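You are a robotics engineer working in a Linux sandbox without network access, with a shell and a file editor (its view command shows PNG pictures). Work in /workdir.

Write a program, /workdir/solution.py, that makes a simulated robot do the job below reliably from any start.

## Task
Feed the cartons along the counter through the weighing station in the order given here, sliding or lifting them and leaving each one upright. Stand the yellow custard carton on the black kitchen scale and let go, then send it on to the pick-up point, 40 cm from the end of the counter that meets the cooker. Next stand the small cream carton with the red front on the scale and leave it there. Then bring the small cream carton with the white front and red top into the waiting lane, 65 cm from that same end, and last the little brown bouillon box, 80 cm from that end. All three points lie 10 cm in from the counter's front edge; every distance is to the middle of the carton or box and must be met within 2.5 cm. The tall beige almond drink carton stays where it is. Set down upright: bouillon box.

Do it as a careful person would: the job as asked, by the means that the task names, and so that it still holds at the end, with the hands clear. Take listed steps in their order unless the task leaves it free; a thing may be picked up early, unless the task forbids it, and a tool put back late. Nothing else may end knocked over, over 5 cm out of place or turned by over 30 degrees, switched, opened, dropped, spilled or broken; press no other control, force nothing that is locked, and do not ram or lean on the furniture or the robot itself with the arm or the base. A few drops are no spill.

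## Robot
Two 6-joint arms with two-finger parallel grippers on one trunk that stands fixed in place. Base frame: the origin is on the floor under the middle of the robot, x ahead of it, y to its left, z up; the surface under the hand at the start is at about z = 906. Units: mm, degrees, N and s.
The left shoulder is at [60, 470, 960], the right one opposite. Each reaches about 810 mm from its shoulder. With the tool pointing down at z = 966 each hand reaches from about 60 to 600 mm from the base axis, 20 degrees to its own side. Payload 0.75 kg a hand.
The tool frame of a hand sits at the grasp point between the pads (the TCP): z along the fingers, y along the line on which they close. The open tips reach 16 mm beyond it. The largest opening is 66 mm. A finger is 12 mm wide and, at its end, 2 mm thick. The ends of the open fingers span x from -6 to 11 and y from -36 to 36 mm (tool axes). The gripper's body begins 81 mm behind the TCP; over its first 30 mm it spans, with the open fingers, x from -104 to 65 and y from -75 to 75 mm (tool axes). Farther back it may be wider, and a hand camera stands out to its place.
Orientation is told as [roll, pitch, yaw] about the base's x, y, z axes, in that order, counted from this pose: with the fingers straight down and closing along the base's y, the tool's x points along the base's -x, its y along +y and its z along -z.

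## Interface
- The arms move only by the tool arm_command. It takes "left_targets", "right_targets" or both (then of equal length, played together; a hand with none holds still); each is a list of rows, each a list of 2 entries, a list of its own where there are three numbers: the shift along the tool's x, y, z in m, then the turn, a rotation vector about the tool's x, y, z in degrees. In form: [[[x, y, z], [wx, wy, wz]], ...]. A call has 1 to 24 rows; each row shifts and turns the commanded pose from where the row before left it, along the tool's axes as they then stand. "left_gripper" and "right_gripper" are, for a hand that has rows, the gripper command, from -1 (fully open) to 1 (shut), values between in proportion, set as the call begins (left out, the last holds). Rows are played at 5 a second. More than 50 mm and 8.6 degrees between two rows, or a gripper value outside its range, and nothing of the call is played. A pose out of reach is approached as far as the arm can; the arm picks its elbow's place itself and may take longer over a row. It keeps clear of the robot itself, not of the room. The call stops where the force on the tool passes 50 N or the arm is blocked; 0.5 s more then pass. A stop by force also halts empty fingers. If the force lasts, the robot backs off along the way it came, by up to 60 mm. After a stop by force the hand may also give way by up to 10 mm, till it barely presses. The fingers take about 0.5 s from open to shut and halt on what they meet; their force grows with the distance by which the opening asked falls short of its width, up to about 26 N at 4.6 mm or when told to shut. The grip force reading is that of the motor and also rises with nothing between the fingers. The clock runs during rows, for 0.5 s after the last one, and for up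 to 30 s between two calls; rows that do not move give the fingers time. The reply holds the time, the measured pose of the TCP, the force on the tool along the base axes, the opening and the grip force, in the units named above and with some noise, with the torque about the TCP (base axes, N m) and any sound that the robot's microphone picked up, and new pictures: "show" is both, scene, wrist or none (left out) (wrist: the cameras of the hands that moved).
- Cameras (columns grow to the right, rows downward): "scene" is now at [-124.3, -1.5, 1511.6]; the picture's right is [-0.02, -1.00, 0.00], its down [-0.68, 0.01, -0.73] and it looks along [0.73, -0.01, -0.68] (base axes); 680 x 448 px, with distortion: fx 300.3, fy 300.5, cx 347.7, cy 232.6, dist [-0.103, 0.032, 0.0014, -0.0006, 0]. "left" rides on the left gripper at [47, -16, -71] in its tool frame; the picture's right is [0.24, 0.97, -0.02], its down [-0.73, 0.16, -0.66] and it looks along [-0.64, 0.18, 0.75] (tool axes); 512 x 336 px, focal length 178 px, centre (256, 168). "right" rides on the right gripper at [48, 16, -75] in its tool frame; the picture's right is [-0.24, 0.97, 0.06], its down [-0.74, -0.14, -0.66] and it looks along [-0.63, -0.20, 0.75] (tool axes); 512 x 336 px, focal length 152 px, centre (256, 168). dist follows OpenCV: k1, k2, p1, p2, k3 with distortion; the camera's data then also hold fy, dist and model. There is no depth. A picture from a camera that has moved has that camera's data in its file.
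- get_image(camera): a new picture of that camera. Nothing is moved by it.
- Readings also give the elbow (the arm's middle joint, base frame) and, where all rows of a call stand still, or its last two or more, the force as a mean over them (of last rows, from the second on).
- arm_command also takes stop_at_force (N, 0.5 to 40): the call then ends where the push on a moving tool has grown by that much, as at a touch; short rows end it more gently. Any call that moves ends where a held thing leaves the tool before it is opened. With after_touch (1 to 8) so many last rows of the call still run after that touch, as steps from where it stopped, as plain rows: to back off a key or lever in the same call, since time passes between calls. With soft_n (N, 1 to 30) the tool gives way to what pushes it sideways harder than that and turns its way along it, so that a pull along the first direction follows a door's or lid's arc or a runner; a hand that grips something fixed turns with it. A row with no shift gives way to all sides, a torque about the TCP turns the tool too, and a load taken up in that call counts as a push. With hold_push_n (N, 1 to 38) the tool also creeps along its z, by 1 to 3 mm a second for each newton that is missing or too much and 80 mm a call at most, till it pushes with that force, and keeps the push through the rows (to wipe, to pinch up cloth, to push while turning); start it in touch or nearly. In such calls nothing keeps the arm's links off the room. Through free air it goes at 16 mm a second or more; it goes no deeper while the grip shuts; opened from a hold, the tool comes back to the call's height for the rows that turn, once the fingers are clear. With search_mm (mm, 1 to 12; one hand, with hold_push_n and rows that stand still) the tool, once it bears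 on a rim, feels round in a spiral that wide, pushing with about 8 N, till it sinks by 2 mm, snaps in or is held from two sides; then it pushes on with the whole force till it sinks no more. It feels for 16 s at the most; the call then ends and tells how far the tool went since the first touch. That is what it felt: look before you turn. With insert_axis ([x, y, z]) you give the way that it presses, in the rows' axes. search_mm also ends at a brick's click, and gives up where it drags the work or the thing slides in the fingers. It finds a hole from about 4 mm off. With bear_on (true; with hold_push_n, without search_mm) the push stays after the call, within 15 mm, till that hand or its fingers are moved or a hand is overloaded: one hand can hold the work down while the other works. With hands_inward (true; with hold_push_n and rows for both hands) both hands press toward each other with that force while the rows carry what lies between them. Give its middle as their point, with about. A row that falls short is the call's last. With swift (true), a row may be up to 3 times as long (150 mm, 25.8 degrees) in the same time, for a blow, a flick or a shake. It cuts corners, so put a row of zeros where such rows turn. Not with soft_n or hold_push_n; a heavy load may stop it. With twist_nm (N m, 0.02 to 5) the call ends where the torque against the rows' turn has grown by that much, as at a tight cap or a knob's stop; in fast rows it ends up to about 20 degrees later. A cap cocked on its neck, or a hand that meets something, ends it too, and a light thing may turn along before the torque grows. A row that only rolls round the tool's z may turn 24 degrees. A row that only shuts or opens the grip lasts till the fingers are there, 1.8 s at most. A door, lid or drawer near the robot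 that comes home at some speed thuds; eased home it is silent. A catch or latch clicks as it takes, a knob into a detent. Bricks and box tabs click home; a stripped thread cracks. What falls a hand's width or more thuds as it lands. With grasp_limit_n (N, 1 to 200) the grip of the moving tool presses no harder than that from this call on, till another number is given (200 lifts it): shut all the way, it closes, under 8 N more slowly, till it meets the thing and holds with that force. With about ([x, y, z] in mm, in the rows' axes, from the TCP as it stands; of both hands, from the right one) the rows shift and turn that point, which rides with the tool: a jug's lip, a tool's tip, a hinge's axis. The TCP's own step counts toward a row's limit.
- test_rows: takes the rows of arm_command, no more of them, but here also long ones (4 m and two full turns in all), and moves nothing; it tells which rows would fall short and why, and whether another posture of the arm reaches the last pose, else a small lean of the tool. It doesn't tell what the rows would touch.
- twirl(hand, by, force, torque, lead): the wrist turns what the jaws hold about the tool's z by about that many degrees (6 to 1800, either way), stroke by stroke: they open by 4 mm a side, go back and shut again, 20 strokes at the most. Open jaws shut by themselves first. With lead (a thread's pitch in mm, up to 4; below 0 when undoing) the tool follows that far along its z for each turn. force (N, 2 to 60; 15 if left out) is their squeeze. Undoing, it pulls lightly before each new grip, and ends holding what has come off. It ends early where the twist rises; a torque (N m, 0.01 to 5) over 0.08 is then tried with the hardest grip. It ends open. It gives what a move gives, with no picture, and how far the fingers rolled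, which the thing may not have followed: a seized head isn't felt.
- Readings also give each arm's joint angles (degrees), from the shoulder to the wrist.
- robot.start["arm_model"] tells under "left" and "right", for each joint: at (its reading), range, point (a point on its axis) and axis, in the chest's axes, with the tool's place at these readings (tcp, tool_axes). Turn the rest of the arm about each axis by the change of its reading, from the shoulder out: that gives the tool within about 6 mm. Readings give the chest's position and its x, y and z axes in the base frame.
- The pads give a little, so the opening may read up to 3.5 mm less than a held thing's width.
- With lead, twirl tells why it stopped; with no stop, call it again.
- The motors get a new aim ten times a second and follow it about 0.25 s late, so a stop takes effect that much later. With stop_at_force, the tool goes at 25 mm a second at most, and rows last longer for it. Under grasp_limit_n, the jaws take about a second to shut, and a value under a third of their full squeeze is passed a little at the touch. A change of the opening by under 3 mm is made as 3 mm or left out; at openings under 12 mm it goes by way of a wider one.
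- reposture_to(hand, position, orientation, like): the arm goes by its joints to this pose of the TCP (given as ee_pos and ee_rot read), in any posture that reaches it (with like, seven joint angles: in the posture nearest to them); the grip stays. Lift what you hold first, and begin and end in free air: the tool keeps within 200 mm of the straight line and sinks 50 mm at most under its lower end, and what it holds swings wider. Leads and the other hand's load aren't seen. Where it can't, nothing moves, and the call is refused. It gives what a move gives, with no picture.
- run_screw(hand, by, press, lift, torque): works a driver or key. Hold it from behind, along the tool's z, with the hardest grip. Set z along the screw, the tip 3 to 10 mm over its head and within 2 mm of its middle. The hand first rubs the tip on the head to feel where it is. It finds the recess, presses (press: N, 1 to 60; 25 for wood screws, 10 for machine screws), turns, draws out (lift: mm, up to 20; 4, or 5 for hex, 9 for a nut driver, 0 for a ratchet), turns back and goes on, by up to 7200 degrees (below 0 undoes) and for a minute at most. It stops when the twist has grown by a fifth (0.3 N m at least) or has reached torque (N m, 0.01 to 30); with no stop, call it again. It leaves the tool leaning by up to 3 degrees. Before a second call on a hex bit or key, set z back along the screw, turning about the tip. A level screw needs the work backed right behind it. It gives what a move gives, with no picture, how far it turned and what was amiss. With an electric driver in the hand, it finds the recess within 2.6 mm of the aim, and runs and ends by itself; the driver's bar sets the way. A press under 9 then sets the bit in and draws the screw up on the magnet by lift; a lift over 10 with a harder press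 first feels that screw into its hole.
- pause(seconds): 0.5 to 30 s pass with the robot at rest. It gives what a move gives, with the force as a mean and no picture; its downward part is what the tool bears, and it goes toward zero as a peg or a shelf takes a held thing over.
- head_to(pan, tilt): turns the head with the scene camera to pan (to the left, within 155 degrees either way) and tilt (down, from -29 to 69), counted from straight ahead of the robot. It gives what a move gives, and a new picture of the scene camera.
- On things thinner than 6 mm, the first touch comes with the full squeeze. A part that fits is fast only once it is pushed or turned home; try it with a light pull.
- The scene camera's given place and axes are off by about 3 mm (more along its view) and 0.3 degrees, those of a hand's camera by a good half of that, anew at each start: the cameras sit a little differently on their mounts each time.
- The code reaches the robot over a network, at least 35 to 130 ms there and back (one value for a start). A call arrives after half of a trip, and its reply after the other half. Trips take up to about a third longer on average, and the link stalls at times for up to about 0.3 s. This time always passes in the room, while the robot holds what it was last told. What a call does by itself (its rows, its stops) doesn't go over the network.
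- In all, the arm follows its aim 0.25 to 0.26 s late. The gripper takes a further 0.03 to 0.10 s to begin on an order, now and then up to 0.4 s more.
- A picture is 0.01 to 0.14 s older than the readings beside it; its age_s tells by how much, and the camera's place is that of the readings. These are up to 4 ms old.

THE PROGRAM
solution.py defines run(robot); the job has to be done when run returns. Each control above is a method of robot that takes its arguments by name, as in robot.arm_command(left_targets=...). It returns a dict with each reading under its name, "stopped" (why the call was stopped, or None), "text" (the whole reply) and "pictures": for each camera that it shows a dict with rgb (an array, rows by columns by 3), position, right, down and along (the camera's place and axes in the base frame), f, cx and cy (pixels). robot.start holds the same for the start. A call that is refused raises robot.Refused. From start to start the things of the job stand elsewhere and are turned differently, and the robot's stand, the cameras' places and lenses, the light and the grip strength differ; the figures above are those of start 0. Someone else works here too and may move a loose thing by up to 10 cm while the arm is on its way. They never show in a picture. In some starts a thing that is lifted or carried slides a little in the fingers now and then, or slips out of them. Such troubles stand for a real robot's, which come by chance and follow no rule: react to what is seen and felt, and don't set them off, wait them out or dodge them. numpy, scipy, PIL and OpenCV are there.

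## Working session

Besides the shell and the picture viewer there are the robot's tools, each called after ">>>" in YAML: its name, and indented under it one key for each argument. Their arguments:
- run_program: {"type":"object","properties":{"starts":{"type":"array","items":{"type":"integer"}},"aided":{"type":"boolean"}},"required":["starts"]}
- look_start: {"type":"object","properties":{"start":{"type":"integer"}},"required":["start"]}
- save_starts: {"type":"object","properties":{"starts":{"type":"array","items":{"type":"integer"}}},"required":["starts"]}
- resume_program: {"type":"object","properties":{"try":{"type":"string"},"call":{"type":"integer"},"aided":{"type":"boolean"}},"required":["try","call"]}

Start 0 reads:
time: 0.0
left_ee_pos: [300.5, 469.8, 1157.8]
left_ee_rot: [0.1, 0.4, 0.1]
left_wrist_force: [-0.2, 0.3, 0.8]
left_torque: [-0.02, 0.01, 0.01]
left_finger_gap: 65.9
left_grasp_force: 0.1
left_joint angles: [0.1, -19.3, 0.0, 90.9, -0.1, 108.9, 0.1]
left_elbow: [17.1, 470.2, 1263.0]
right_ee_pos: [330.3, -424.3, 1160.9]
right_ee_rot: [-0.1, 0.5, 0.1]
right_wrist_force: [-0.2, -0.2, 0.1]
right_torque: [-0.01, -0.05, 0.01]
right_finger_gap: 65.9
right_grasp_force: 0.0
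right_joint angles: [9.6, -12.9, 0.0, 84.4, 0.0, 109.0, 9.5]
right_elbow: [51.2, -471.1, 1266.0]
chest position: [0.1, -0.1, 960.1]
chest axes: [[1.0, -0.0003, 0.0], [0.0003, 1.0, 0.0], [0.0, 0.0, 1.0]]
head pan, tilt: [-1.1, 43.2]
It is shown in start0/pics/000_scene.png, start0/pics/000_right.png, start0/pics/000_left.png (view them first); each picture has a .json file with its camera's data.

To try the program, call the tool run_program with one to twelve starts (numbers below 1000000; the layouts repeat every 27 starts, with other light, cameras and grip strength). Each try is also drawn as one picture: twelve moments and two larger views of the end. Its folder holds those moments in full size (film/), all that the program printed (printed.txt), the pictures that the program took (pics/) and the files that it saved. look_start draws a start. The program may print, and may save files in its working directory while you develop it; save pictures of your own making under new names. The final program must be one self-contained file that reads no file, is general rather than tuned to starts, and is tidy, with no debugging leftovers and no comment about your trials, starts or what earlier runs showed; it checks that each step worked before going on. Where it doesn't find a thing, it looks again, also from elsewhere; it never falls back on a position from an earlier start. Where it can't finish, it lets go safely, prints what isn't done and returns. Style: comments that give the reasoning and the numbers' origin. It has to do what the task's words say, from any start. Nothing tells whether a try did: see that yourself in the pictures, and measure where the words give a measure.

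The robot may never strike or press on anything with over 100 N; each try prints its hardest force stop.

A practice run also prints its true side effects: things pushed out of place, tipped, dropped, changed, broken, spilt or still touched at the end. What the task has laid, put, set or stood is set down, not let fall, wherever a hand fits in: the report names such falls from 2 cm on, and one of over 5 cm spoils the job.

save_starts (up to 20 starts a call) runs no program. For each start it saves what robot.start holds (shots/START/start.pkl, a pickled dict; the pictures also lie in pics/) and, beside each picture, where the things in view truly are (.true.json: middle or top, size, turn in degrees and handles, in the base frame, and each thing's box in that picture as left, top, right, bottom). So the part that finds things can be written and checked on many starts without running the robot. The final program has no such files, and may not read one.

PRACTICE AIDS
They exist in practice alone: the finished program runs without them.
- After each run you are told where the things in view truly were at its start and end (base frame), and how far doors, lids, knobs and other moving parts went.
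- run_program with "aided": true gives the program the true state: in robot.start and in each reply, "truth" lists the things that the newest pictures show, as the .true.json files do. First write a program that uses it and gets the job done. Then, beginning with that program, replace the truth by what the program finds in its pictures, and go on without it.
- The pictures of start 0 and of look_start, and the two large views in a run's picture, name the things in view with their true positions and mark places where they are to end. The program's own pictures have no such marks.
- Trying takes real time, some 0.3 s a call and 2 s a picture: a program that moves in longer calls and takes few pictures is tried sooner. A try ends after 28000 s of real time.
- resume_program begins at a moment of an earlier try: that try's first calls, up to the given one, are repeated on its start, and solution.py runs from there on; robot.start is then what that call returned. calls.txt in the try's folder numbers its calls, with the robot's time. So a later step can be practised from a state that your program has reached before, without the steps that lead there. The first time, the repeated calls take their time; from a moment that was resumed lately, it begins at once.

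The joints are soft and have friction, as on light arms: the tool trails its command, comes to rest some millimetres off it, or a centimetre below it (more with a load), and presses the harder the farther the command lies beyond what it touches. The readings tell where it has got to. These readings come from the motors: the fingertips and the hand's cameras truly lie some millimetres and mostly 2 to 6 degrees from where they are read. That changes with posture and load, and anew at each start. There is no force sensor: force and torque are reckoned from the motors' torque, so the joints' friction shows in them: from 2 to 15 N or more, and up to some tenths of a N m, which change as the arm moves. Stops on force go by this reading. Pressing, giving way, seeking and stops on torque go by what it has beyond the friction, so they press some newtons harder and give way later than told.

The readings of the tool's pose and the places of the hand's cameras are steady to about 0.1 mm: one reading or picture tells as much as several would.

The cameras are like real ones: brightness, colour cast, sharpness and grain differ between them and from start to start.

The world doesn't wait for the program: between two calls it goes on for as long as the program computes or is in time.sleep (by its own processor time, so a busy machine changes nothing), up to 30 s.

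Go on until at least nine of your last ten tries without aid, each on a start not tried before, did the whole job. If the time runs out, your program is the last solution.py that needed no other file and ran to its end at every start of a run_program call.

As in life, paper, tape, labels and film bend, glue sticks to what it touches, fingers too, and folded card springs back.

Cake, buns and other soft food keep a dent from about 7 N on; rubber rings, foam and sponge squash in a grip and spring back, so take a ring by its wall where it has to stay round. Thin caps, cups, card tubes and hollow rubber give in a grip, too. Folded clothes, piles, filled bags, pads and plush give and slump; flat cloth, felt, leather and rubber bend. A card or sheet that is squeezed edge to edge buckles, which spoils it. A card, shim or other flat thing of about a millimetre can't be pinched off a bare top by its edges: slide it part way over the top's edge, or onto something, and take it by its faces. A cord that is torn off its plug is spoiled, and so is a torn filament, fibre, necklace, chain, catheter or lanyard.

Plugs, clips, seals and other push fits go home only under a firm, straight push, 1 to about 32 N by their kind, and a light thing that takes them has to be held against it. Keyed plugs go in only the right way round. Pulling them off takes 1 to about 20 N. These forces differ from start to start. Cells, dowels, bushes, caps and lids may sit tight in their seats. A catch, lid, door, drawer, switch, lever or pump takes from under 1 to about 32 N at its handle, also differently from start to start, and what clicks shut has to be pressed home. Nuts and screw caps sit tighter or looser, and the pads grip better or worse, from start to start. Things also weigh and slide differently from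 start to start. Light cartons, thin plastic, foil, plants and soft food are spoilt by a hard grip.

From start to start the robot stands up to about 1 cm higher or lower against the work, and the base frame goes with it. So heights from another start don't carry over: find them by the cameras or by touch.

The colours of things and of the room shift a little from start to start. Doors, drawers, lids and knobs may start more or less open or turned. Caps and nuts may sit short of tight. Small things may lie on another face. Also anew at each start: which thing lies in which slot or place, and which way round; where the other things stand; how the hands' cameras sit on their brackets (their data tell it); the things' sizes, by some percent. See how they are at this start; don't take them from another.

```bash
cd /workdir; ls -laR . | head -50; cat start0/pics/*.json
```

```text
.:
total 16
drwxr-xr-x  4 agent agent 4096 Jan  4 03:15 .
drwxr-xr-x 22 root  root  4096 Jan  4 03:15 ..
drwxr-xr-x  2 agent agent 4096 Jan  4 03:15 pics
drwxr-xr-x  3 agent agent 4096 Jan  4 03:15 start0

./pics:
total 8
drwxr-xr-x 2 agent agent 4096 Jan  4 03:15 .
drwxr-xr-x 4 agent agent 4096 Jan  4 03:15 ..

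./start0:
total 12
drwxr-xr-x 3 agent agent 4096 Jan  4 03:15 .
drwxr-xr-x 4 agent agent 4096 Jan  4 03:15 ..
drwxr-xr-x 2 agent agent 4096 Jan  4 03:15 pics

./start0/pics:
total 1072
drwxr-xr-x 2 agent agent   4096 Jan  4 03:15 .
drwxr-xr-x 3 agent agent   4096 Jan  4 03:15 ..
-rw-r--r-- 1 agent agent    194 Jan  1  1970 000_left.json
-rw-r--r-- 1 agent agent 273127 Jan  1  1970 000_left.png
-rw-r--r-- 1 agent agent    198 Jan  1  1970 000_right.json
-rw-r--r-- 1 agent agent 330450 Jan  1  1970 000_right.png
-rw-r--r-- 1 agent agent    274 Jan  1  1970 000_scene.json
-rw-r--r-- 1 agent agent 468323 Jan  1  1970 000_scene.png
{"position": [254.2, 453.8, 1228.6], "right": [-0.2413, 0.9701, 0.0277], "down": [0.7355, 0.1641, 0.6574], "along": [0.6332, 0.179, -0.753], "f": 178.4, "cx": 256.0, "cy": 168.0, "age_s": 0.019}{"position": [281.1, -408.4, 1235.5], "right": [0.233, 0.9703, -0.0648], "down": [0.7454, -0.1354, 0.6527], "along": [0.6245, -0.2005, -0.7548], "f": 151.6, "cx": 256.0, "cy": 168.0, "age_s": 0.037}{"position": [-124.3, -1.5, 1511.6], "right": [-0.0188, -0.9998, 0.0], "down": [-0.6846, 0.0129, -0.7288], "along": [0.7287, -0.0137, -0.6847], "f": 300.3, "cx": 347.7, "cy": 232.6, "fy": 300.5, "dist": [-0.103, 0.032, 0.0014, -0.0006, 0], "model": "radial", "age_s": 0.015}
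```

View /workdir/start0/pics/000_scene.png

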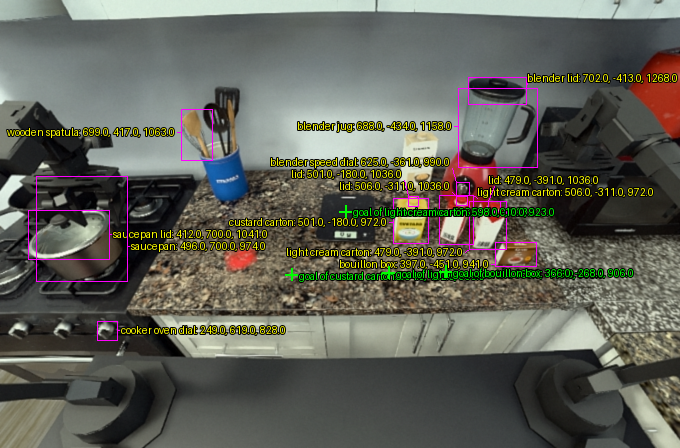

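View /workdir/start0/pics/000_right.png

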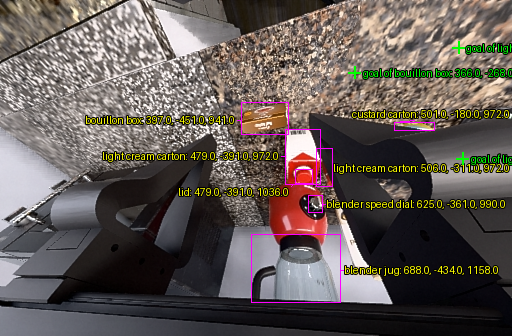

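View /workdir/start0/pics/000_left.png

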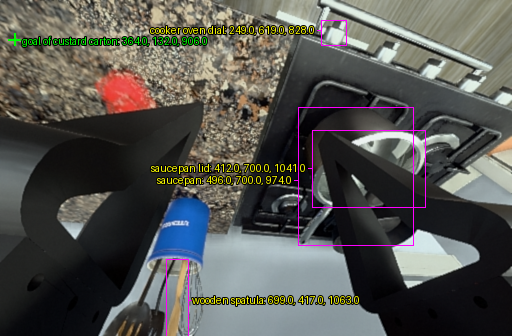

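>>> save_starts:
  starts: [0,1,2,3,4,5,6,7,8,9,10,11,12,13]

```text
shots/0: start.pkl, pics/000_scene.true.json, pics/000_right.true.json, pics/000_left.true.json
shots/1: start.pkl, pics/000_scene.true.json, pics/000_right.true.json, pics/000_left.true.json
shots/2: start.pkl, pics/000_scene.true.json, pics/000_right.true.json, pics/000_left.true.json
shots/3: start.pkl, pics/000_scene.true.json, pics/000_right.true.json, pics/000_left.true.json
shots/4: start.pkl, pics/000_scene.true.json, pics/000_right.true.json, pics/000_left.true.json
shots/5: start.pkl, pics/000_scene.true.json, pics/000_right.true.json, pics/000_left.true.json
shots/6: start.pkl, pics/000_scene.true.json, pics/000_right.true.json, pics/000_left.true.json
shots/7: start.pkl, pics/000_scene.true.json, pics/000_right.true.json, pics/000_left.true.json
shots/8: start.pkl, pics/000_scene.true.json, pics/000_right.true.json, pics/000_left.true.json
shots/9: start.pkl, pics/000_scene.true.json, pics/000_right.true.json, pics/000_left.true.json
shots/10: start.pkl, pics/000_scene.true.json, pics/000_right.true.json, pics/000_left.true.json
shots/11: start.pkl, pics/000_scene.true.json, pics/000_right.true.json, pics/000_left.true.json
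shots/12: start.pkl, pics/000_scene.true.json, pics/000_right.true.json, pics/000_left.true.json
shots/13: start.pkl, pics/000_scene.true.json, pics/000_right.true.json, pics/000_left.true.json
```

```bash
cd /workdir; nproc; free -g; python3 -c "import cv2, numpy, scipy, PIL; print(cv2.__version__, numpy.__version__, scipy.__version__, PIL.__version__)"; python3 --version; pip list 2>/dev/null
```

```text
2
               total        used        free      shared  buff/cache   available
Mem:               3           0           3           0           0           3
Swap:              0           0           0
4.12.0 2.3.5 1.16.1 12.3.0
Python 3.13.15
```

```bash
cd /workdir; ls -R shots/0; cat shots/0/pics/000_scene.true.json; echo; python3 -c "
import pickle
s=pickle.load(open('shots/0/start.pkl','rb'))
for k,v in s.items():
    if k=='pictures':
        for c,p in v.items(): print(c,{a:(b if a!='rgb' else b.shape) for a,b in p.items()})
    else: print(k,':',v)
"
```

```text
shots/0:
pics
start.pkl

shots/0/pics:
000_left.json
000_left.png
000_left.true.json
000_right.json
000_right.png
000_right.true.json
000_scene.json
000_scene.png
000_scene.true.json
{"time_s": 0.0, "things": [{"name": "custard carton", "centre": [501.0, -180.0, 972.0], "size": [75.0, 47.0, 133.0], "yaw": -93.0, "tilt": 0, "foot_top_z": [905.0, 1038.0], "box": [393, 198, 428, 243]}, {"name": "kitchen scale pan", "top": [598.0, -10.0, 923.0], "size": [146.0, 140.0], "yaw": -94.0}, {"name": "counter worktop", "top": [573.0, -10.0, 906.0], "size": [1072.0, 596.0], "yaw": -90.0}, {"name": "light cream carton", "centre": [506.0, -311.0, 972.0], "size": [57.0, 57.0, 133.0], "yaw": -34.0, "tilt": 0, "foot_top_z": [905.0, 1038.0], "box": [439, 195, 473, 244]}, {"name": "light cream carton", "centre":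 [479.0, -391.0, 972.0], "size": [57.0, 57.0, 133.0], "yaw": -8.0, "tilt": 0, "foot_top_z": [905.0, 1038.0], "box": [469, 201, 506, 249]}, {"name": "bouillon box", "centre": [397.0, -451.0, 941.0], "size": [88.0, 24.0, 72.0], "yaw": -90.0, "tilt": 0, "foot_top_z": [905.0, 977.0], "box": [495, 242, 536, 266]}, {"name": "lid", "centre": [479.0, -391.0, 1036.0], "size": [27.0, 27.0, 11.0], "yaw": -8.0, "tilt": 0, "foot_top_z": [1031.0, 1042.0], "box": [488, 201, 500, 211]}, {"name": "lid", "centre": [506.0, -311.0, 1036.0], "size": [27.0, 27.0, 11.0], "yaw": -34.0, "tilt": 0, "foot_top_z": [1031.0, 1042.0], "box": [456, 196, 467, 205]}, {"name": "saucepan lid", "centre": [412.0, 700.0, 1041.0], "size": [180.0, 180.0, 58.0], "yaw": 0.0, "tilt": 0, "foot_top_z": [1012.0, 1070.0], "handles": [[412.0, 700.0, 1064.0]], "box": [28, 210, 109, 259]}, {"name": "lid", "centre": [501.0, -180.0, 1036.0], "size": [27.0, 27.0, 11.0], "yaw": -93.0, "tilt": 0, "foot_top_z": [1031.0, 1042.0], "box": [408, 196, 418, 206]}, {"name": "saucepan", "centre": [496.0, 700.0, 974.0], "size": [344.0, 178.0, 97.0], "yaw": 0.0, "tilt": 0, "foot_top_z": [925.0, 1023.0], "handles": [[605.0, 701.0, 1011.0]], "box": [36, 176, 127, 281]}, {"name": "blender speed dial", "centre": [625.0, -361.0, 990.0], "handles": [[626.0, -362.0, 990.0]], "moves": "turns", "axis": [0.83, -0.56, -0.06], "pivot": [634.0, -368.0, 989.0], "now": 0.0, "shut_open": [0.0, 120.0], "box": [456, 182, 469, 195]}, {"name": "cooker oven dial", "centre": [249.0, 619.0, 828.0], "handles": [[249.0, 619.0, 828.0]], "moves": "turns", "axis": [1.0, 0.0, 0.0], "pivot": [263.0, 619.0, 828.0], "now": 0.0, "shut_open": [0.0, 260.0], "box": [97, 321, 117, 340]}, {"name": "blender jug", "centre": [688.0, -434.0, 1158.0], "size": [190.0, 136.0, 205.0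], "yaw": -124.0, "tilt": 0, "foot_top_z": [1055.0, 1261.0], "handles": [[641.0, -503.0, 1183.0]], "box": [458, 88, 537, 167]}, {"name": "blender lid", "centre": [702.0, -413.0, 1268.0], "size": [148.0, 144.0, 39.0], "yaw": -124.0, "tilt": 0, "foot_top_z": [1248.0, 1287.0], "handles": [[702.0, -413.0, 1281.0]], "box": [468, 77, 526, 104]}, {"name": "wooden spatula", "centre": [699.0, 417.0, 1063.0], "size": [297.0, 57.0, 11.0], "yaw": 159.0, "tilt": 92, "foot_top_z": [912.0, 1214.0], "handles": [[706.0, 414.0, 1002.0]], "box": [181, 109, 212, 160]}]}
stopped : None
text : time: 0.0
left_ee_pos: [300.5, 469.8, 1157.8]
left_ee_rot: [0.1, 0.4, 0.1]
left_wrist_force: [-0.2, 0.3, 0.8]
left_torque: [-0.02, 0.01, 0.01]
left_finger_gap: 65.9
left_grasp_force: 0.1
left_joint angles: [0.1, -19.3, 0.0, 90.9, -0.1, 108.9, 0.1]
left_elbow: [17.1, 470.2, 1263.0]
right_ee_pos: [330.3, -424.3, 1160.9]
right_ee_rot: [-0.1, 0.5, 0.1]
right_wrist_force: [-0.2, -0.2, 0.1]
right_torque: [-0.01, -0.05, 0.01]
right_finger_gap: 65.9
right_grasp_force: 0.0
right_joint angles: [9.6, -12.9, 0.0, 84.4, 0.0, 109.0, 9.5]
right_elbow: [51.2, -471.1, 1266.0]
chest position: [0.1, -0.1, 960.1]
chest axes: [[1.0, -0.0003, 0.0], [0.0003, 1.0, 0.0], [0.0, 0.0, 1.0]]
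head pan, tilt: [-1.1, 43.2]
time : 0.0
left_ee_pos : [300.5, 469.8, 1157.8]
left_ee_rot : [0.1, 0.4, 0.1]
left_wrist_force : [-0.2, 0.3, 0.8]
left_torque : [-0.02, 0.01, 0.01]
left_finger_gap : 65.9
left_grasp_force : 0.1
left_joint angles : [0.1, -19.3, 0.0, 90.9, -0.1, 108.9, 0.1]
left_elbow : [17.1, 470.2, 1263.0]
right_ee_pos : [330.3, -424.3, 1160.9]
right_ee_rot : [-0.1, 0.5, 0.1]
right_wrist_force : [-0.2, -0.2, 0.1]
right_torque : [-0.01, -0.05, 0.01]
right_finger_gap : 65.9
right_grasp_force : 0.0
right_joint angles : [9.6, -12.9, 0.0, 84.4, 0.0, 109.0, 9.5]
right_elbow : [51.2, -471.1, 1266.0]
chest position : [0.1, -0.1, 960.1]
chest axes : [[1.0, -0.0003, 0.0], [0.0003, 1.0, 0.0], [0.0, 0.0, 1.0]]
head pan, tilt : [-1.1, 43.2]
scene {'position': array([-1.2430e+02, -1.5000e+00,  1.5116e+03]), 'right': array([-0.0188, -0.9998,  0.    ]), 'down': array([-0.6846,  0.0129, -0.7288]), 'along': array([ 0.7287, -0.0137, -0.6847]), 'f': 300.3, 'cx': 347.7, 'cy': 232.6, 'fy': 300.5, 'dist': array([-0.103 ,  0.032 ,  0.0014, -0.0006,  0.    ]), 'model': 'radial', 'age_s': 0.015, 'rgb': (448, 680, 3)}
right {'position': array([ 281.1, -408.4, 1235.5]), 'right': array([ 0.233 ,  0.9703, -0.0648]), 'down': array([ 0.7454, -0.1354,  0.6527]), 'along': array([ 0.6245, -0.2005, -0.7548]), 'f': 151.6, 'cx': 256.0, 'cy': 168.0, 'age_s': 0.037, 'rgb': (336, 512, 3)}
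left {'position': array([ 254.2,  453.8, 1228.6]), 'right': array([-0.2413,  0.9701,  0.0277]), 'down': array([0.7355, 0.1641, 0.6574]), 'along': array([ 0.6332,  0.179 , -0.753 ]), 'f': 178.4, 'cx': 256.0, 'cy': 168.0, 'age_s': 0.019, 'rgb': (336, 512, 3)}
arm_model : {'left': {'at': [0.12, -19.29, 0.0, 90.88, -0.11, 108.88, 0.12], 'range': [[-175.0, 175.0], [-104.0, 70.0], [0.0, 0.0], [2.0, 178.0], [-175.0, 175.0], [-105.0, 126.0], [-175.0, 175.0]], 'point': [[60.0, 470.0, -48.0], [60.0, 470.0, 0.0], [60.0, 470.0, 0.0], [17.1, 470.1, 302.8], [206.9, 469.7, 366.0], [301.8, 469.5, 397.6], [300.9, 469.7, 292.8]], 'axis': [[0.0, 0.0, -1.0], [0.0022, 1.0, 0.0], [0.0, 0.0, 0.0], [0.0022, 1.0, 0.0], [-0.9488, 0.002, -0.3158], [0.0016, 1.0, 0.0018], [0.0081, -0.0018, 1.0]], 'slides': [False, False, False, False, False, False, False], 'tcp': [300.2, 469.8, 197.8], 'tool_axes': [[-1.0, -0.0014, 0.0073], [-0.0013, 1.0, 0.0018], [-0.0073, 0.0018, -1.0]]}, 'right': {'at': [9.63, -12.87, 0.0, 84.44, 0.01, 108.96, 9.52], 'range': [[-175.0, 175.0], [-104.0, 70.0], [0.0, 0.0], [2.0, 178.0], [-175.0, 175.0], [-105.0, 126.0], [-175.0, 175.0]], 'point': [[60.0, -470.0, -48.1], [60.0, -470.0, 0.0], [60.0, -470.0, 0.0], [51.4, -471.5, 305.7], [238.4, -439.7, 369.0], [332.0, -423.8, 400.6], [331.0, -424.0, 295.8]], 'axis': [[0.0, 0.0, 1.0], [-0.1673, 0.9859, 0.0], [0.0, 0.0, 0.0], [-0.1673, 0.9859, 0.0], [0.9353, 0.1587, 0.3162], [-0.1674, 0.9859, 0.0002], [-0.0091, -0.0013, -1.0]], 'slides': [False, False, False, False, False, False, False], 'tcp': [330.2, -424.1, 200.9], 'tool_axes': [[-1.0, -0.0012, 0.0083], [-0.0012, 1.0, -0.0013], [-0.0083, -0.0013, -1.0]]}}
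```

View /workdir/shots/0/pics/000_scene.png

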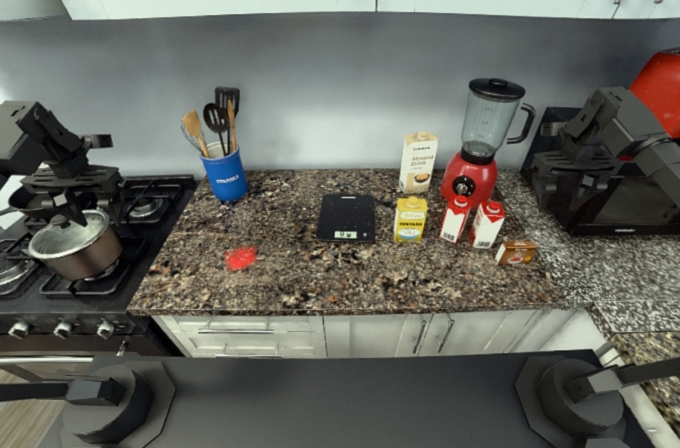

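>>> save_starts:
  starts: [14,15,16,17,18,19,20,21,22,23,24,25,26]

```text
shots/14: start.pkl, pics/000_scene.true.json, pics/000_right.true.json, pics/000_left.true.json
shots/15: start.pkl, pics/000_scene.true.json, pics/000_right.true.json, pics/000_left.true.json
shots/16: start.pkl, pics/000_scene.true.json, pics/000_right.true.json, pics/000_left.true.json
shots/17: start.pkl, pics/000_scene.true.json, pics/000_right.true.json, pics/000_left.true.json
shots/18: start.pkl, pics/000_scene.true.json, pics/000_right.true.json, pics/000_left.true.json
shots/19: start.pkl, pics/000_scene.true.json, pics/000_right.true.json, pics/000_left.true.json
shots/20: start.pkl, pics/000_scene.true.json, pics/000_right.true.json, pics/000_left.true.json
shots/21: start.pkl, pics/000_scene.true.json, pics/000_right.true.json, pics/000_left.true.json
shots/22: start.pkl, pics/000_scene.true.json, pics/000_right.true.json, pics/000_left.true.json
shots/23: start.pkl, pics/000_scene.true.json, pics/000_right.true.json, pics/000_left.true.json
shots/24: start.pkl, pics/000_scene.true.json, pics/000_right.true.json, pics/000_left.true.json
shots/25: start.pkl, pics/000_scene.true.json, pics/000_right.true.json, pics/000_left.true.json
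shots/26: start.pkl, pics/000_scene.true.json, pics/000_right.true.json, pics/000_left.true.json
```

```bash
cd /workdir; mkdir -p tmp; cat > tmp/mont.py <<'E'
import cv2, numpy as np, sys
def mont(ids,out,crop=(110,110,600,340),sc=1.3,cols=3):
    ims=[]
    for i in ids:
        im=cv2.imread(f'shots/{i}/pics/000_scene.png')
        im=im[crop[1]:crop[3],crop[0]:crop[2]]
        im=cv2.resize(im,None,fx=sc,fy=sc,interpolation=cv2.INTER_CUBIC)
        cv2.putText(im,str(i),(5,20),0,0.7,(0,255,255),2)
        ims.append(im)
    while len(ims)%cols: ims.append(ims[0]*0)
    cv2.imwrite(out,np.vstack([np.hstack(ims[k:k+cols]) for k in range(0,len(ims),cols)]))
if __name__=='__main__':
    mont(range(0,12),'tmp/m1.png')
E
python3 tmp/mont.py
```

```text
(no output)
```

View /workdir/tmp/m1.png

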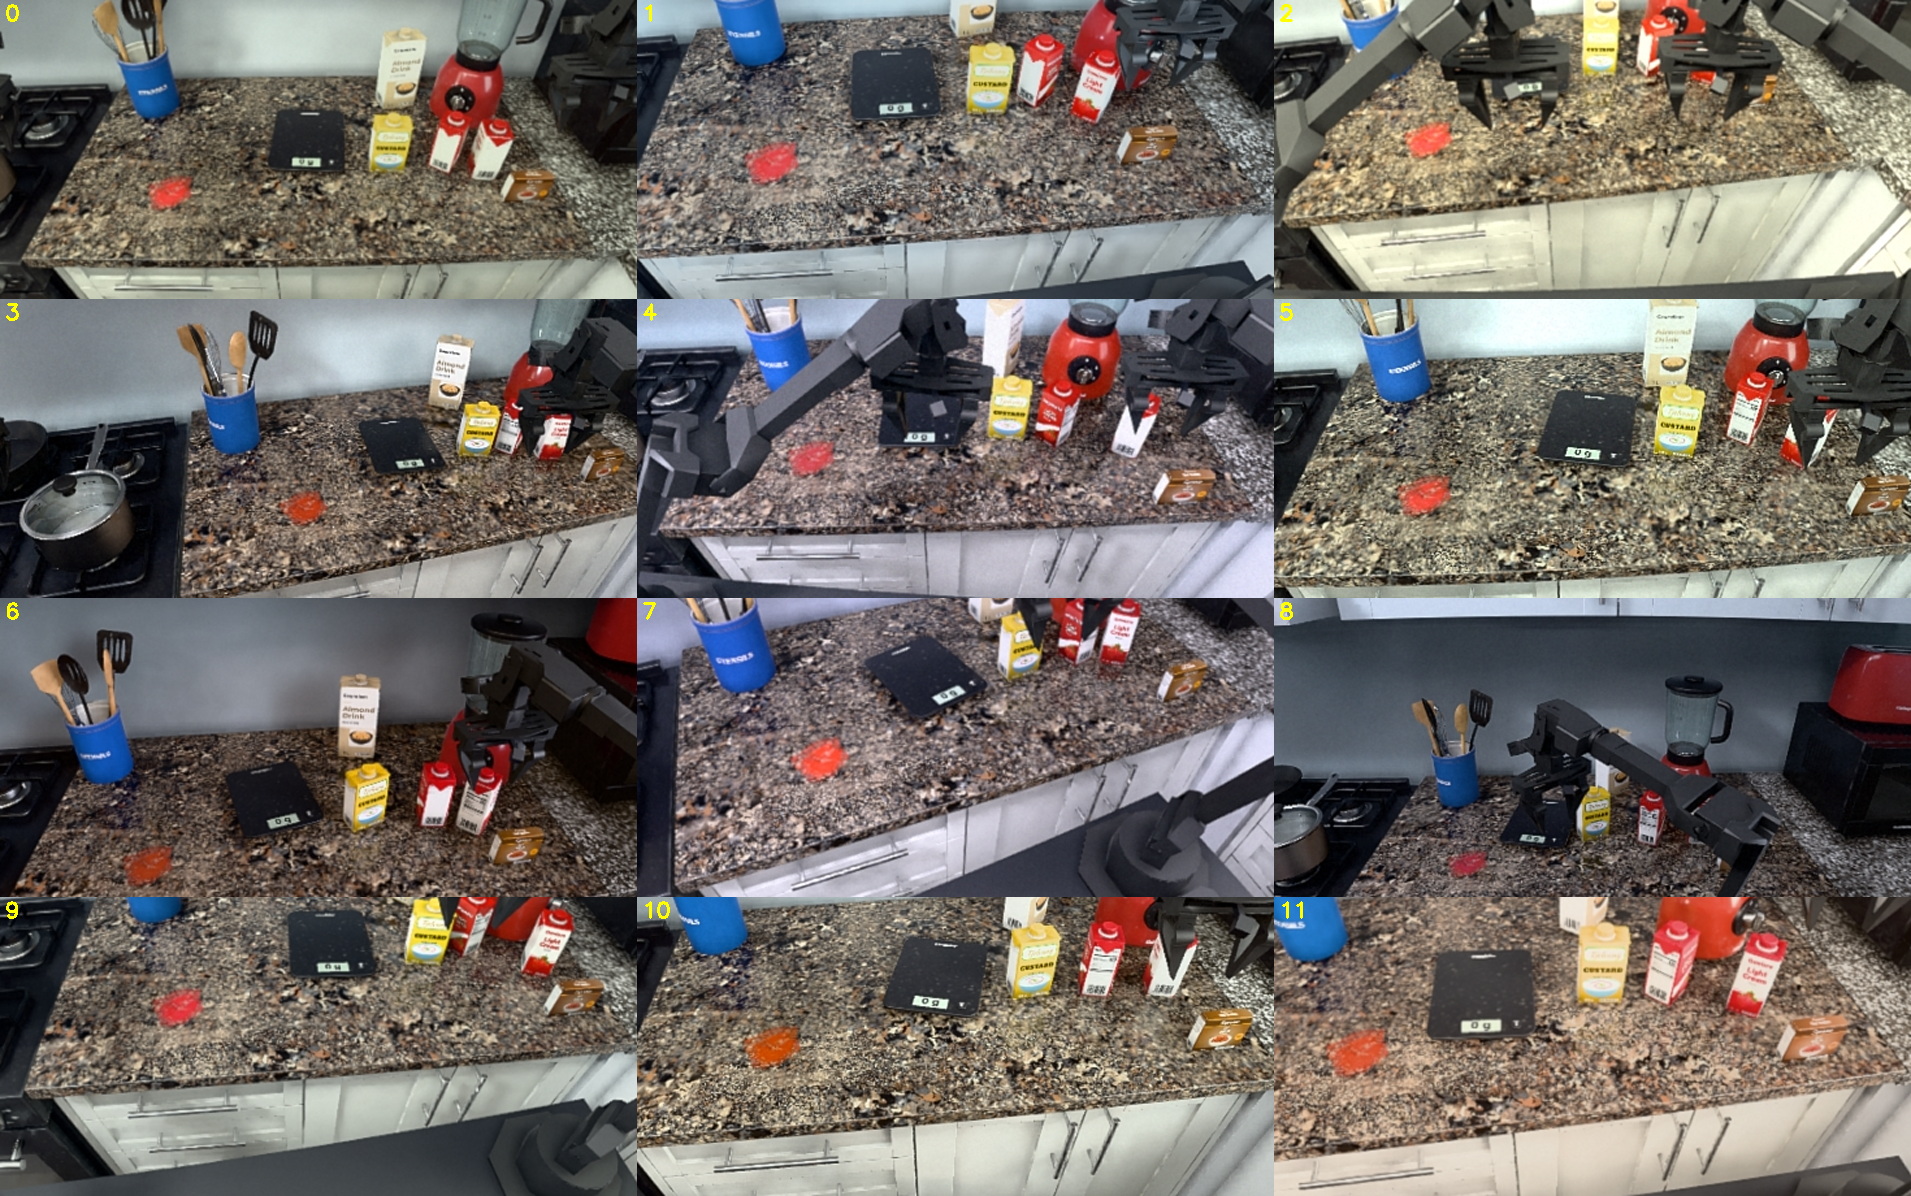

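```bash
cd /workdir; python3 -c "
import sys; sys.path.insert(0,'tmp')
from mont import mont
mont(range(12,27),'tmp/m2.png',crop=(0,0,680,448),sc=0.72,cols=4)
"
cat > tmp/tab.py <<'E'
import json,pickle,numpy as np
for i in range(27):
    s=pickle.load(open(f'shots/{i}/start.pkl','rb'))
    T={}
    for c in ['scene','right','left']:
        for t in json.load(open(f'shots/{i}/pics/000_{c}.true.json'))['things']:
            T[(t['name'],tuple(t.get('centre',t.get('top'))))]=t
    p=s['pictures']['scene']
    print(f'== {i} cam',p['position'],'f',p['f'],p['rgb'].shape,'head',s['head pan, tilt'],'L',s['left_ee_pos'],'R',s['right_ee_pos'], 'chest', s['chest position'])
    print('   '+' | '.join(f"{t['name'].split()[0]} {[int(x) for x in t.get('centre',t.get('top'))]} {[int(x) for x in t.get('size')]} {t['yaw']:.0f}" for k,t in sorted(T.items()) if t['name'] in('custard carton','light cream carton','bouillon box','kitchen scale pan','counter worktop') or 'almond' in t['name']))
E
python3 tmp/tab.py
```

```text
== 0 cam [-1.2430e+02 -1.5000e+00  1.5116e+03] f 300.3 (448, 680, 3) head [-1.1, 43.2] L [300.5, 469.8, 1157.8] R [330.3, -424.3, 1160.9] chest [0.1, -0.1, 960.1]
   bouillon [397, -451, 941] [88, 24, 72] -90 | counter [573, -10, 906] [1072, 596] -90 | custard [501, -180, 972] [75, 47, 133] -93 | kitchen [598, -10, 923] [146, 140] -94 | light [479, -391, 972] [57, 57, 133] -8 | light [506, -311, 972] [57, 57, 133] -34
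== 1 cam [-128.1   -8.1 1505.7] f 359.8 (448, 680, 3) head [-5.8, 47.4] L [396.7, 470.3, 1112.4] R [331.0, -388.0, 1116.9] chest [-0.1, -0.1, 960.1]
   bouillon [362, -462, 938] [88, 24, 72] -91 | counter [564, -112, 902] [1072, 596] -91 | custard [531, -215, 968] [75, 47, 133] -98 | kitchen [623, -43, 920] [146, 140] -92 | light [493, -411, 968] [57, 57, 133] 46 | light [548, -318, 968] [57, 57, 133] -54
== 2 cam [-126.9   -2.5 1507.1] f 325.2 (448, 680, 3) head [-1.8, 46.4] L [284.1, 62.6, 1126.9] R [293.7, -198.3, 1128.0] chest [-0.0, -0.1, 960.0]
   bouillon [547, -410, 950] [88, 24, 72] -84 | counter [632, -15, 914] [1072, 596] -84 | custard [675, -92, 980] [75, 47, 133] -92 | kitchen [693, 78, 932] [146, 140] -82 | light [646, -339, 980] [57, 57, 133] -125 | light [675, -217, 980] [57, 57, 133] -69
== 3 cam [-121.1   -9.8 1519.8] f 316.3 (448, 680, 3) head [-6.6, 37.7] L [396.5, 469.7, 1120.6] R [370.9, -447.7, 1125.2] chest [0.0, -0.1, 960.1]
   bouillon [508, -729, 946] [88, 24, 72] -84 | counter [669, -319, 910] [1072, 596] -84 | custard [639, -471, 976] [75, 47, 133] -103 | kitchen [692, -292, 928] [146, 140] -88 | light [609, -653, 976] [57, 57, 133] -101 | light [645, -565, 976] [57, 57, 133] 136
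== 4 cam [-126.2    4.9 1508.3] f 320.7 (448, 680, 3) head [3.5, 45.5] L [286.0, 49.4, 1118.1] R [315.7, -274.9, 1119.4] chest [0.1, 0.0, 959.9]
   bouillon [352, -394, 940] [88, 24, 72] -84 | counter [588, 27, 904] [1072, 596] -84 | custard [514, -85, 971] [75, 47, 133] -94 | kitchen [572, 99, 922] [146, 140] -86 | light [485, -331, 971] [57, 57, 133] -26 | light [505, -179, 971] [57, 57, 133] -133
== 5 cam [-122.3   -2.2 1515.7] f 372.0 (448, 680, 3) head [-1.5, 40.4] L [299.8, 470.0, 1157.5] R [268.8, -321.2, 1151.7] chest [0.2, 0.0, 959.9]
   bouillon [377, -528, 952] [88, 24, 72] -89 | counter [599, -57, 916] [1072, 596] -89 | custard [551, -217, 982] [75, 47, 133] -104 | kitchen [625, -65, 934] [146, 140] -102 | light [518, -452, 982] [57, 57, 133] 36 | light [587, -362, 982] [57, 57, 133] 143
== 6 cam [-120.   -16.4 1525. ] f 327.9 (448, 680, 3) head [-10.7, 34.2] L [396.7, 470.6, 1118.8] R [324.4, -388.9, 1123.1] chest [-0.0, -0.0, 960.0]
   bouillon [325, -490, 944] [88, 24, 72] -95 | counter [565, -121, 908] [1072, 596] -95 | custard [489, -244, 975] [75, 47, 133] -75 | kitchen [603, -64, 926] [146, 140] -81 | light [432, -463, 975] [57, 57, 133] 130 | light [467, -383, 975] [57, 57, 133] -14
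== 7 cam [-134.5  -32.5 1506. ] f 360.1 (448, 680, 3) head [-24.2, 47.2] L [300.4, 469.8, 1157.6] R [254.2, -366.4, 1191.9] chest [0.2, 0.0, 960.0]
   bouillon [313, -738, 951] [88, 24, 72] -94 | counter [563, -355, 915] [1072, 596] -94 | custard [511, -484, 982] [75, 47, 133] -89 | kitchen [581, -295, 933] [146, 140] -79 | light [469, -697, 982] [57, 57, 133] 48 | light [506, -622, 982] [57, 57, 133] -170
== 8 cam [-139.8  -62.8 1538.5] f 312.0 (448, 680, 3) head [-43.0, 25.7] L [396.6, 469.0, 1123.6] R [348.5, -447.0, 1127.5] chest [0.2, -0.1, 960.0]
   bouillon [150, -820, 948] [88, 24, 72] -131 | custard [478, -672, 979] [75, 47, 133] -112 | kitchen [613, -613, 930] [146, 140] -142 | light [281, -856, 979] [57, 57, 133] -45 | light [365, -766, 979] [57, 57, 133] 111
== 9 cam [-131.3  -12.9 1501.9] f 336.5 (448, 680, 3) head [-9.6, 50.2] L [300.0, 470.0, 1157.9] R [287.1, -305.7, 1188.7] chest [-0.2, 0.0, 960.0]
   bouillon [323, -607, 953] [88, 24, 72] -94 | counter [578, -189, 917] [1072, 596] -94 | custard [515, -384, 983] [75, 47, 133] -106 | kitchen [597, -201, 935] [146, 140] -97 | light [449, -611, 983] [57, 57, 133] -118 | light [533, -479, 983] [57, 57, 133] -159
== 10 cam [-126.9   -2.  1507. ] f 385.3 (448, 680, 3) head [-1.4, 46.5] L [300.5, 470.4, 1171.2] R [316.9, -318.6, 1174.2] chest [-0.1, -0.2, 960.2]
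   bouillon [443, -492, 946] [88, 24, 72] -85 | counter [627, -29, 910] [1072, 596] -85 | custard [594, -196, 976] [75, 47, 133] -78 | kitchen [642, -34, 928] [146, 140] -101 | light [598, -451, 976] [57, 57, 133] -11 | light [599, -321, 976] [57, 57, 133] 171
== 11 cam [-129.7  -10.3 1503.8] f 396.1 (448, 680, 3) head [-7.6, 48.8] L [300.3, 469.8, 1157.7] R [286.6, -390.1, 1205.1] chest [0.2, 0.1, 960.0]
   bouillon [328, -480, 954] [88, 24, 72] -89 | counter [578, -90, 918] [1072, 596] -89 | custard [508, -193, 984] [75, 47, 133] -98 | kitchen [544, 0, 936] [146, 140] -95 | light [450, -433, 984] [57, 57, 133] 55 | light [498, -306, 984] [57, 57, 133] 133
== 12 cam [-122.5   -2.8 1515.4] f 325.0 (448, 680, 3) head [-1.9, 40.6] L [299.7, 470.4, 1157.5] R [288.9, -303.3, 1158.6] chest [0.1, 0.0, 959.9]
   bouillon [266, -469, 940] [88, 24, 72] -91 | counter [536, -34, 904] [1072, 596] -91 | custard [459, -193, 970] [75, 47, 133] -77 | kitchen [546, -30, 922] [146, 140] -110 | light [414, -429, 970] [57, 57, 133] 91 | light [461, -315, 970] [57, 57, 133] 171
== 13 cam [-131.2   -2.9 1500.6] f 359.5 (448, 680, 3) head [-2.2, 51.2] L [300.2, 469.6, 1163.7] R [304.1, -287.5, 1167.9] chest [0.1, -0.1, 959.9]
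   bouillon [365, -401, 951] [88, 24, 72] -92 | custard [548, -96, 982] [75, 47, 133] -100 | kitchen [614, 61, 933] [146, 140] -87 | light [490, -354, 982] [57, 57, 133] 133 | light [541, -228, 982] [57, 57, 133] -128
== 14 cam [-129.9  -41.4 1522.3] f 401.8 (448, 680, 3) head [-28.2, 36.0] L [300.2, 470.7, 1157.2] R [143.5, -719.8, 1178.1] chest [-0.0, 0.1, 960.0]
   bouillon [213, -791, 948] [88, 24, 72] -129 | counter [566, -645, 912] [1072, 596] -129 | custard [514, -680, 979] [75, 47, 133] -139 | kitchen [668, -539, 930] [146, 140] -128 | light [326, -807, 979] [57, 57, 133] 68 | light [415, -716, 979] [57, 57, 133] -110
== 15 cam [-124.3   -9.2 1512.5] f 392.9 (448, 680, 3) head [-6.3, 42.6] L [300.4, 470.1, 1157.8] R [358.8, -451.0, 1132.6] chest [0.1, 0.2, 960.0]
   bouillon [374, -434, 954] [88, 24, 72] -90 | counter [599, -83, 918] [1072, 596] -90 | custard [517, -173, 984] [75, 47, 133] -107 | kitchen [585, -3, 936] [146, 140] -93 | light [460, -400, 984] [57, 57, 133] 59 | light [500, -281, 984] [57, 57, 133] -76
== 16 cam [-134.1   -8.  1497.2] f 363.7 (448, 680, 3) head [-6.3, 53.7] L [396.9, 470.2, 1114.5] R [375.0, -388.8, 1118.0] chest [-0.0, 0.0, 959.9]
   bouillon [299, -393, 939] [88, 24, 72] -92 | counter [551, -48, 903] [1072, 596] -92 | custard [486, -127, 969] [75, 47, 133] -93 | kitchen [538, 21, 921] [146, 140] -93 | light [400, -367, 969] [57, 57, 133] 105 | light [464, -272, 969] [57, 57, 133] 88
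== 17 cam [-131.1  -11.8 1501.8] f 320.2 (448, 680, 3) head [-8.9, 50.2] L [300.2, 469.7, 1157.5] R [305.5, -287.0, 1133.7] chest [-0.0, 0.1, 960.0]
   bouillon [430, -411, 954] [88, 24, 72] -87 | counter [627, -46, 918] [1072, 596] -87 | custard [565, -127, 985] [75, 47, 133] -88 | kitchen [632, 74, 936] [146, 140] -83 | light [546, -358, 985] [57, 57, 133] 11 | light [569, -230, 985] [57, 57, 133] 27
== 18 cam [-123.5  -12.4 1515.1] f 319.0 (448, 680, 3) head [-8.5, 40.8] L [299.9, 469.5, 1157.3] R [282.7, -308.5, 1152.5] chest [-0.0, -0.0, 960.1]
   bouillon [324, -400, 952] [88, 24, 72] -94 | counter [561, -88, 916] [1072, 596] -94 | custard [487, -136, 982] [75, 47, 133] -99 | kitchen [578, 46, 934] [146, 140] -106 | light [451, -357, 982] [57, 57, 133] 85 | light [510, -228, 982] [57, 57, 133] 103
== 19 cam [-134.8  -22.7 1500.4] f 376.6 (448, 680, 3) head [-17.4, 51.3] L [396.6, 469.9, 1121.3] R [347.9, -399.2, 1126.0] chest [-0.2, -0.0, 960.0]
   bouillon [370, -759, 947] [88, 24, 72] -97 | counter [589, -362, 911] [1072, 596] -97 | custard [520, -504, 978] [75, 47, 133] -116 | kitchen [618, -317, 929] [146, 140] -78 | light [455, -712, 978] [57, 57, 133] 61 | light [493, -592, 978] [57, 57, 133] 21
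== 20 cam [-121.2   -3.1 1518.3] f 346.0 (448, 680, 3) head [-2.1, 38.7] L [396.6, 469.2, 1121.0] R [325.9, -334.4, 1125.6] chest [0.1, -0.1, 960.1]
   bouillon [438, -503, 946] [88, 24, 72] -83 | counter [627, -8, 910] [1072, 596] -83 | custard [579, -165, 977] [75, 47, 133] -93 | kitchen [634, -6, 928] [146, 140] -102 | light [562, -452, 977] [57, 57, 133] 172 | light [596, -314, 977] [57, 57, 133] -172
== 21 cam [-137.   -24.7 1498.3] f 343.0 (448, 680, 3) head [-19.5, 52.9] L [396.7, 470.7, 1121.6] R [293.8, -447.7, 1125.1] chest [-0.0, -0.0, 959.9]
   bouillon [328, -654, 945] [88, 24, 72] -88 | counter [590, -285, 909] [1072, 596] -88 | custard [481, -367, 976] [75, 47, 133] -101 | kitchen [562, -203, 927] [146, 140] -103 | light [439, -620, 976] [57, 57, 133] -1 | light [470, -505, 976] [57, 57, 133] -31
== 22 cam [-125.5   -2.5 1509.3] f 360.6 (448, 680, 3) head [-1.8, 44.8] L [300.1, 470.3, 1157.1] R [259.5, -379.1, 1131.8] chest [0.1, -0.1, 959.9]
   bouillon [538, -589, 952] [88, 24, 72] -84 | counter [679, -147, 916] [1072, 596] -84 | custard [637, -292, 983] [75, 47, 133] -93 | kitchen [702, -120, 934] [146, 140] -96 | light [604, -509, 983] [57, 57, 133] 120 | light [629, -424, 983] [57, 57, 133] 113
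== 23 cam [-134.6   -9.3 1496.8] f 349.6 (448, 680, 3) head [-7.3, 54.1] L [396.8, 471.0, 1114.2] R [374.8, -465.5, 1118.7] chest [-0.2, -0.1, 959.8]
   bouillon [385, -472, 940] [88, 24, 72] -90 | counter [559, -46, 905] [1072, 596] -90 | custard [517, -202, 971] [75, 47, 133] -82 | kitchen [576, -20, 922] [146, 140] -74 | light [478, -421, 971] [57, 57, 133] 114 | light [512, -314, 971] [57, 57, 133] -130
== 24 cam [-126.4   -3.1 1507.9] f 333.7 (448, 680, 3) head [-2.2, 45.8] L [300.9, 469.9, 1175.6] R [310.3, -444.7, 1179.3] chest [0.1, -0.2, 960.1]
   bouillon [480, -611, 952] [88, 24, 72] -83 | counter [653, -108, 916] [1072, 596] -83 | custard [598, -261, 982] [75, 47, 133] -64 | kitchen [659, -108, 934] [146, 140] -92 | light [584, -546, 982] [57, 57, 133] 67 | light [591, -417, 982] [57, 57, 133] -143
== 25 cam [-130.1  -21.6 1506.7] f 393.8 (448, 680, 3) head [-15.7, 46.7] L [300.2, 470.3, 1161.2] R [336.7, -497.2, 1164.4] chest [-0.1, -0.1, 960.1]
   bouillon [273, -685, 945] [88, 24, 72] -96 | counter [578, -314, 909] [1072, 596] -96 | custard [467, -428, 976] [75, 47, 133] -87 | kitchen [607, -268, 927] [146, 140] -113 | light [426, -673, 976] [57, 57, 133] -49 | light [476, -574, 976] [57, 57, 133] -111
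== 26 cam [-1.176e+02 -1.300e+00  1.528e+03] f 306.9 (448, 680, 3) head [-0.8, 32.3] L [300.2, 469.6, 1157.8] R [256.9, -365.2, 1135.3] chest [-0.1, 0.1, 959.8]
   bouillon [495, -625, 956] [88, 24, 72] -87 | counter [622, -225, 920] [1072, 596] -87 | custard [662, -284, 986] [75, 47, 133] -102 | kitchen [705, -136, 938] [146, 140] -93 | light [632, -576, 986] [57, 57, 133] 88 | light [686, -452, 986] [57, 57, 133] 68
```

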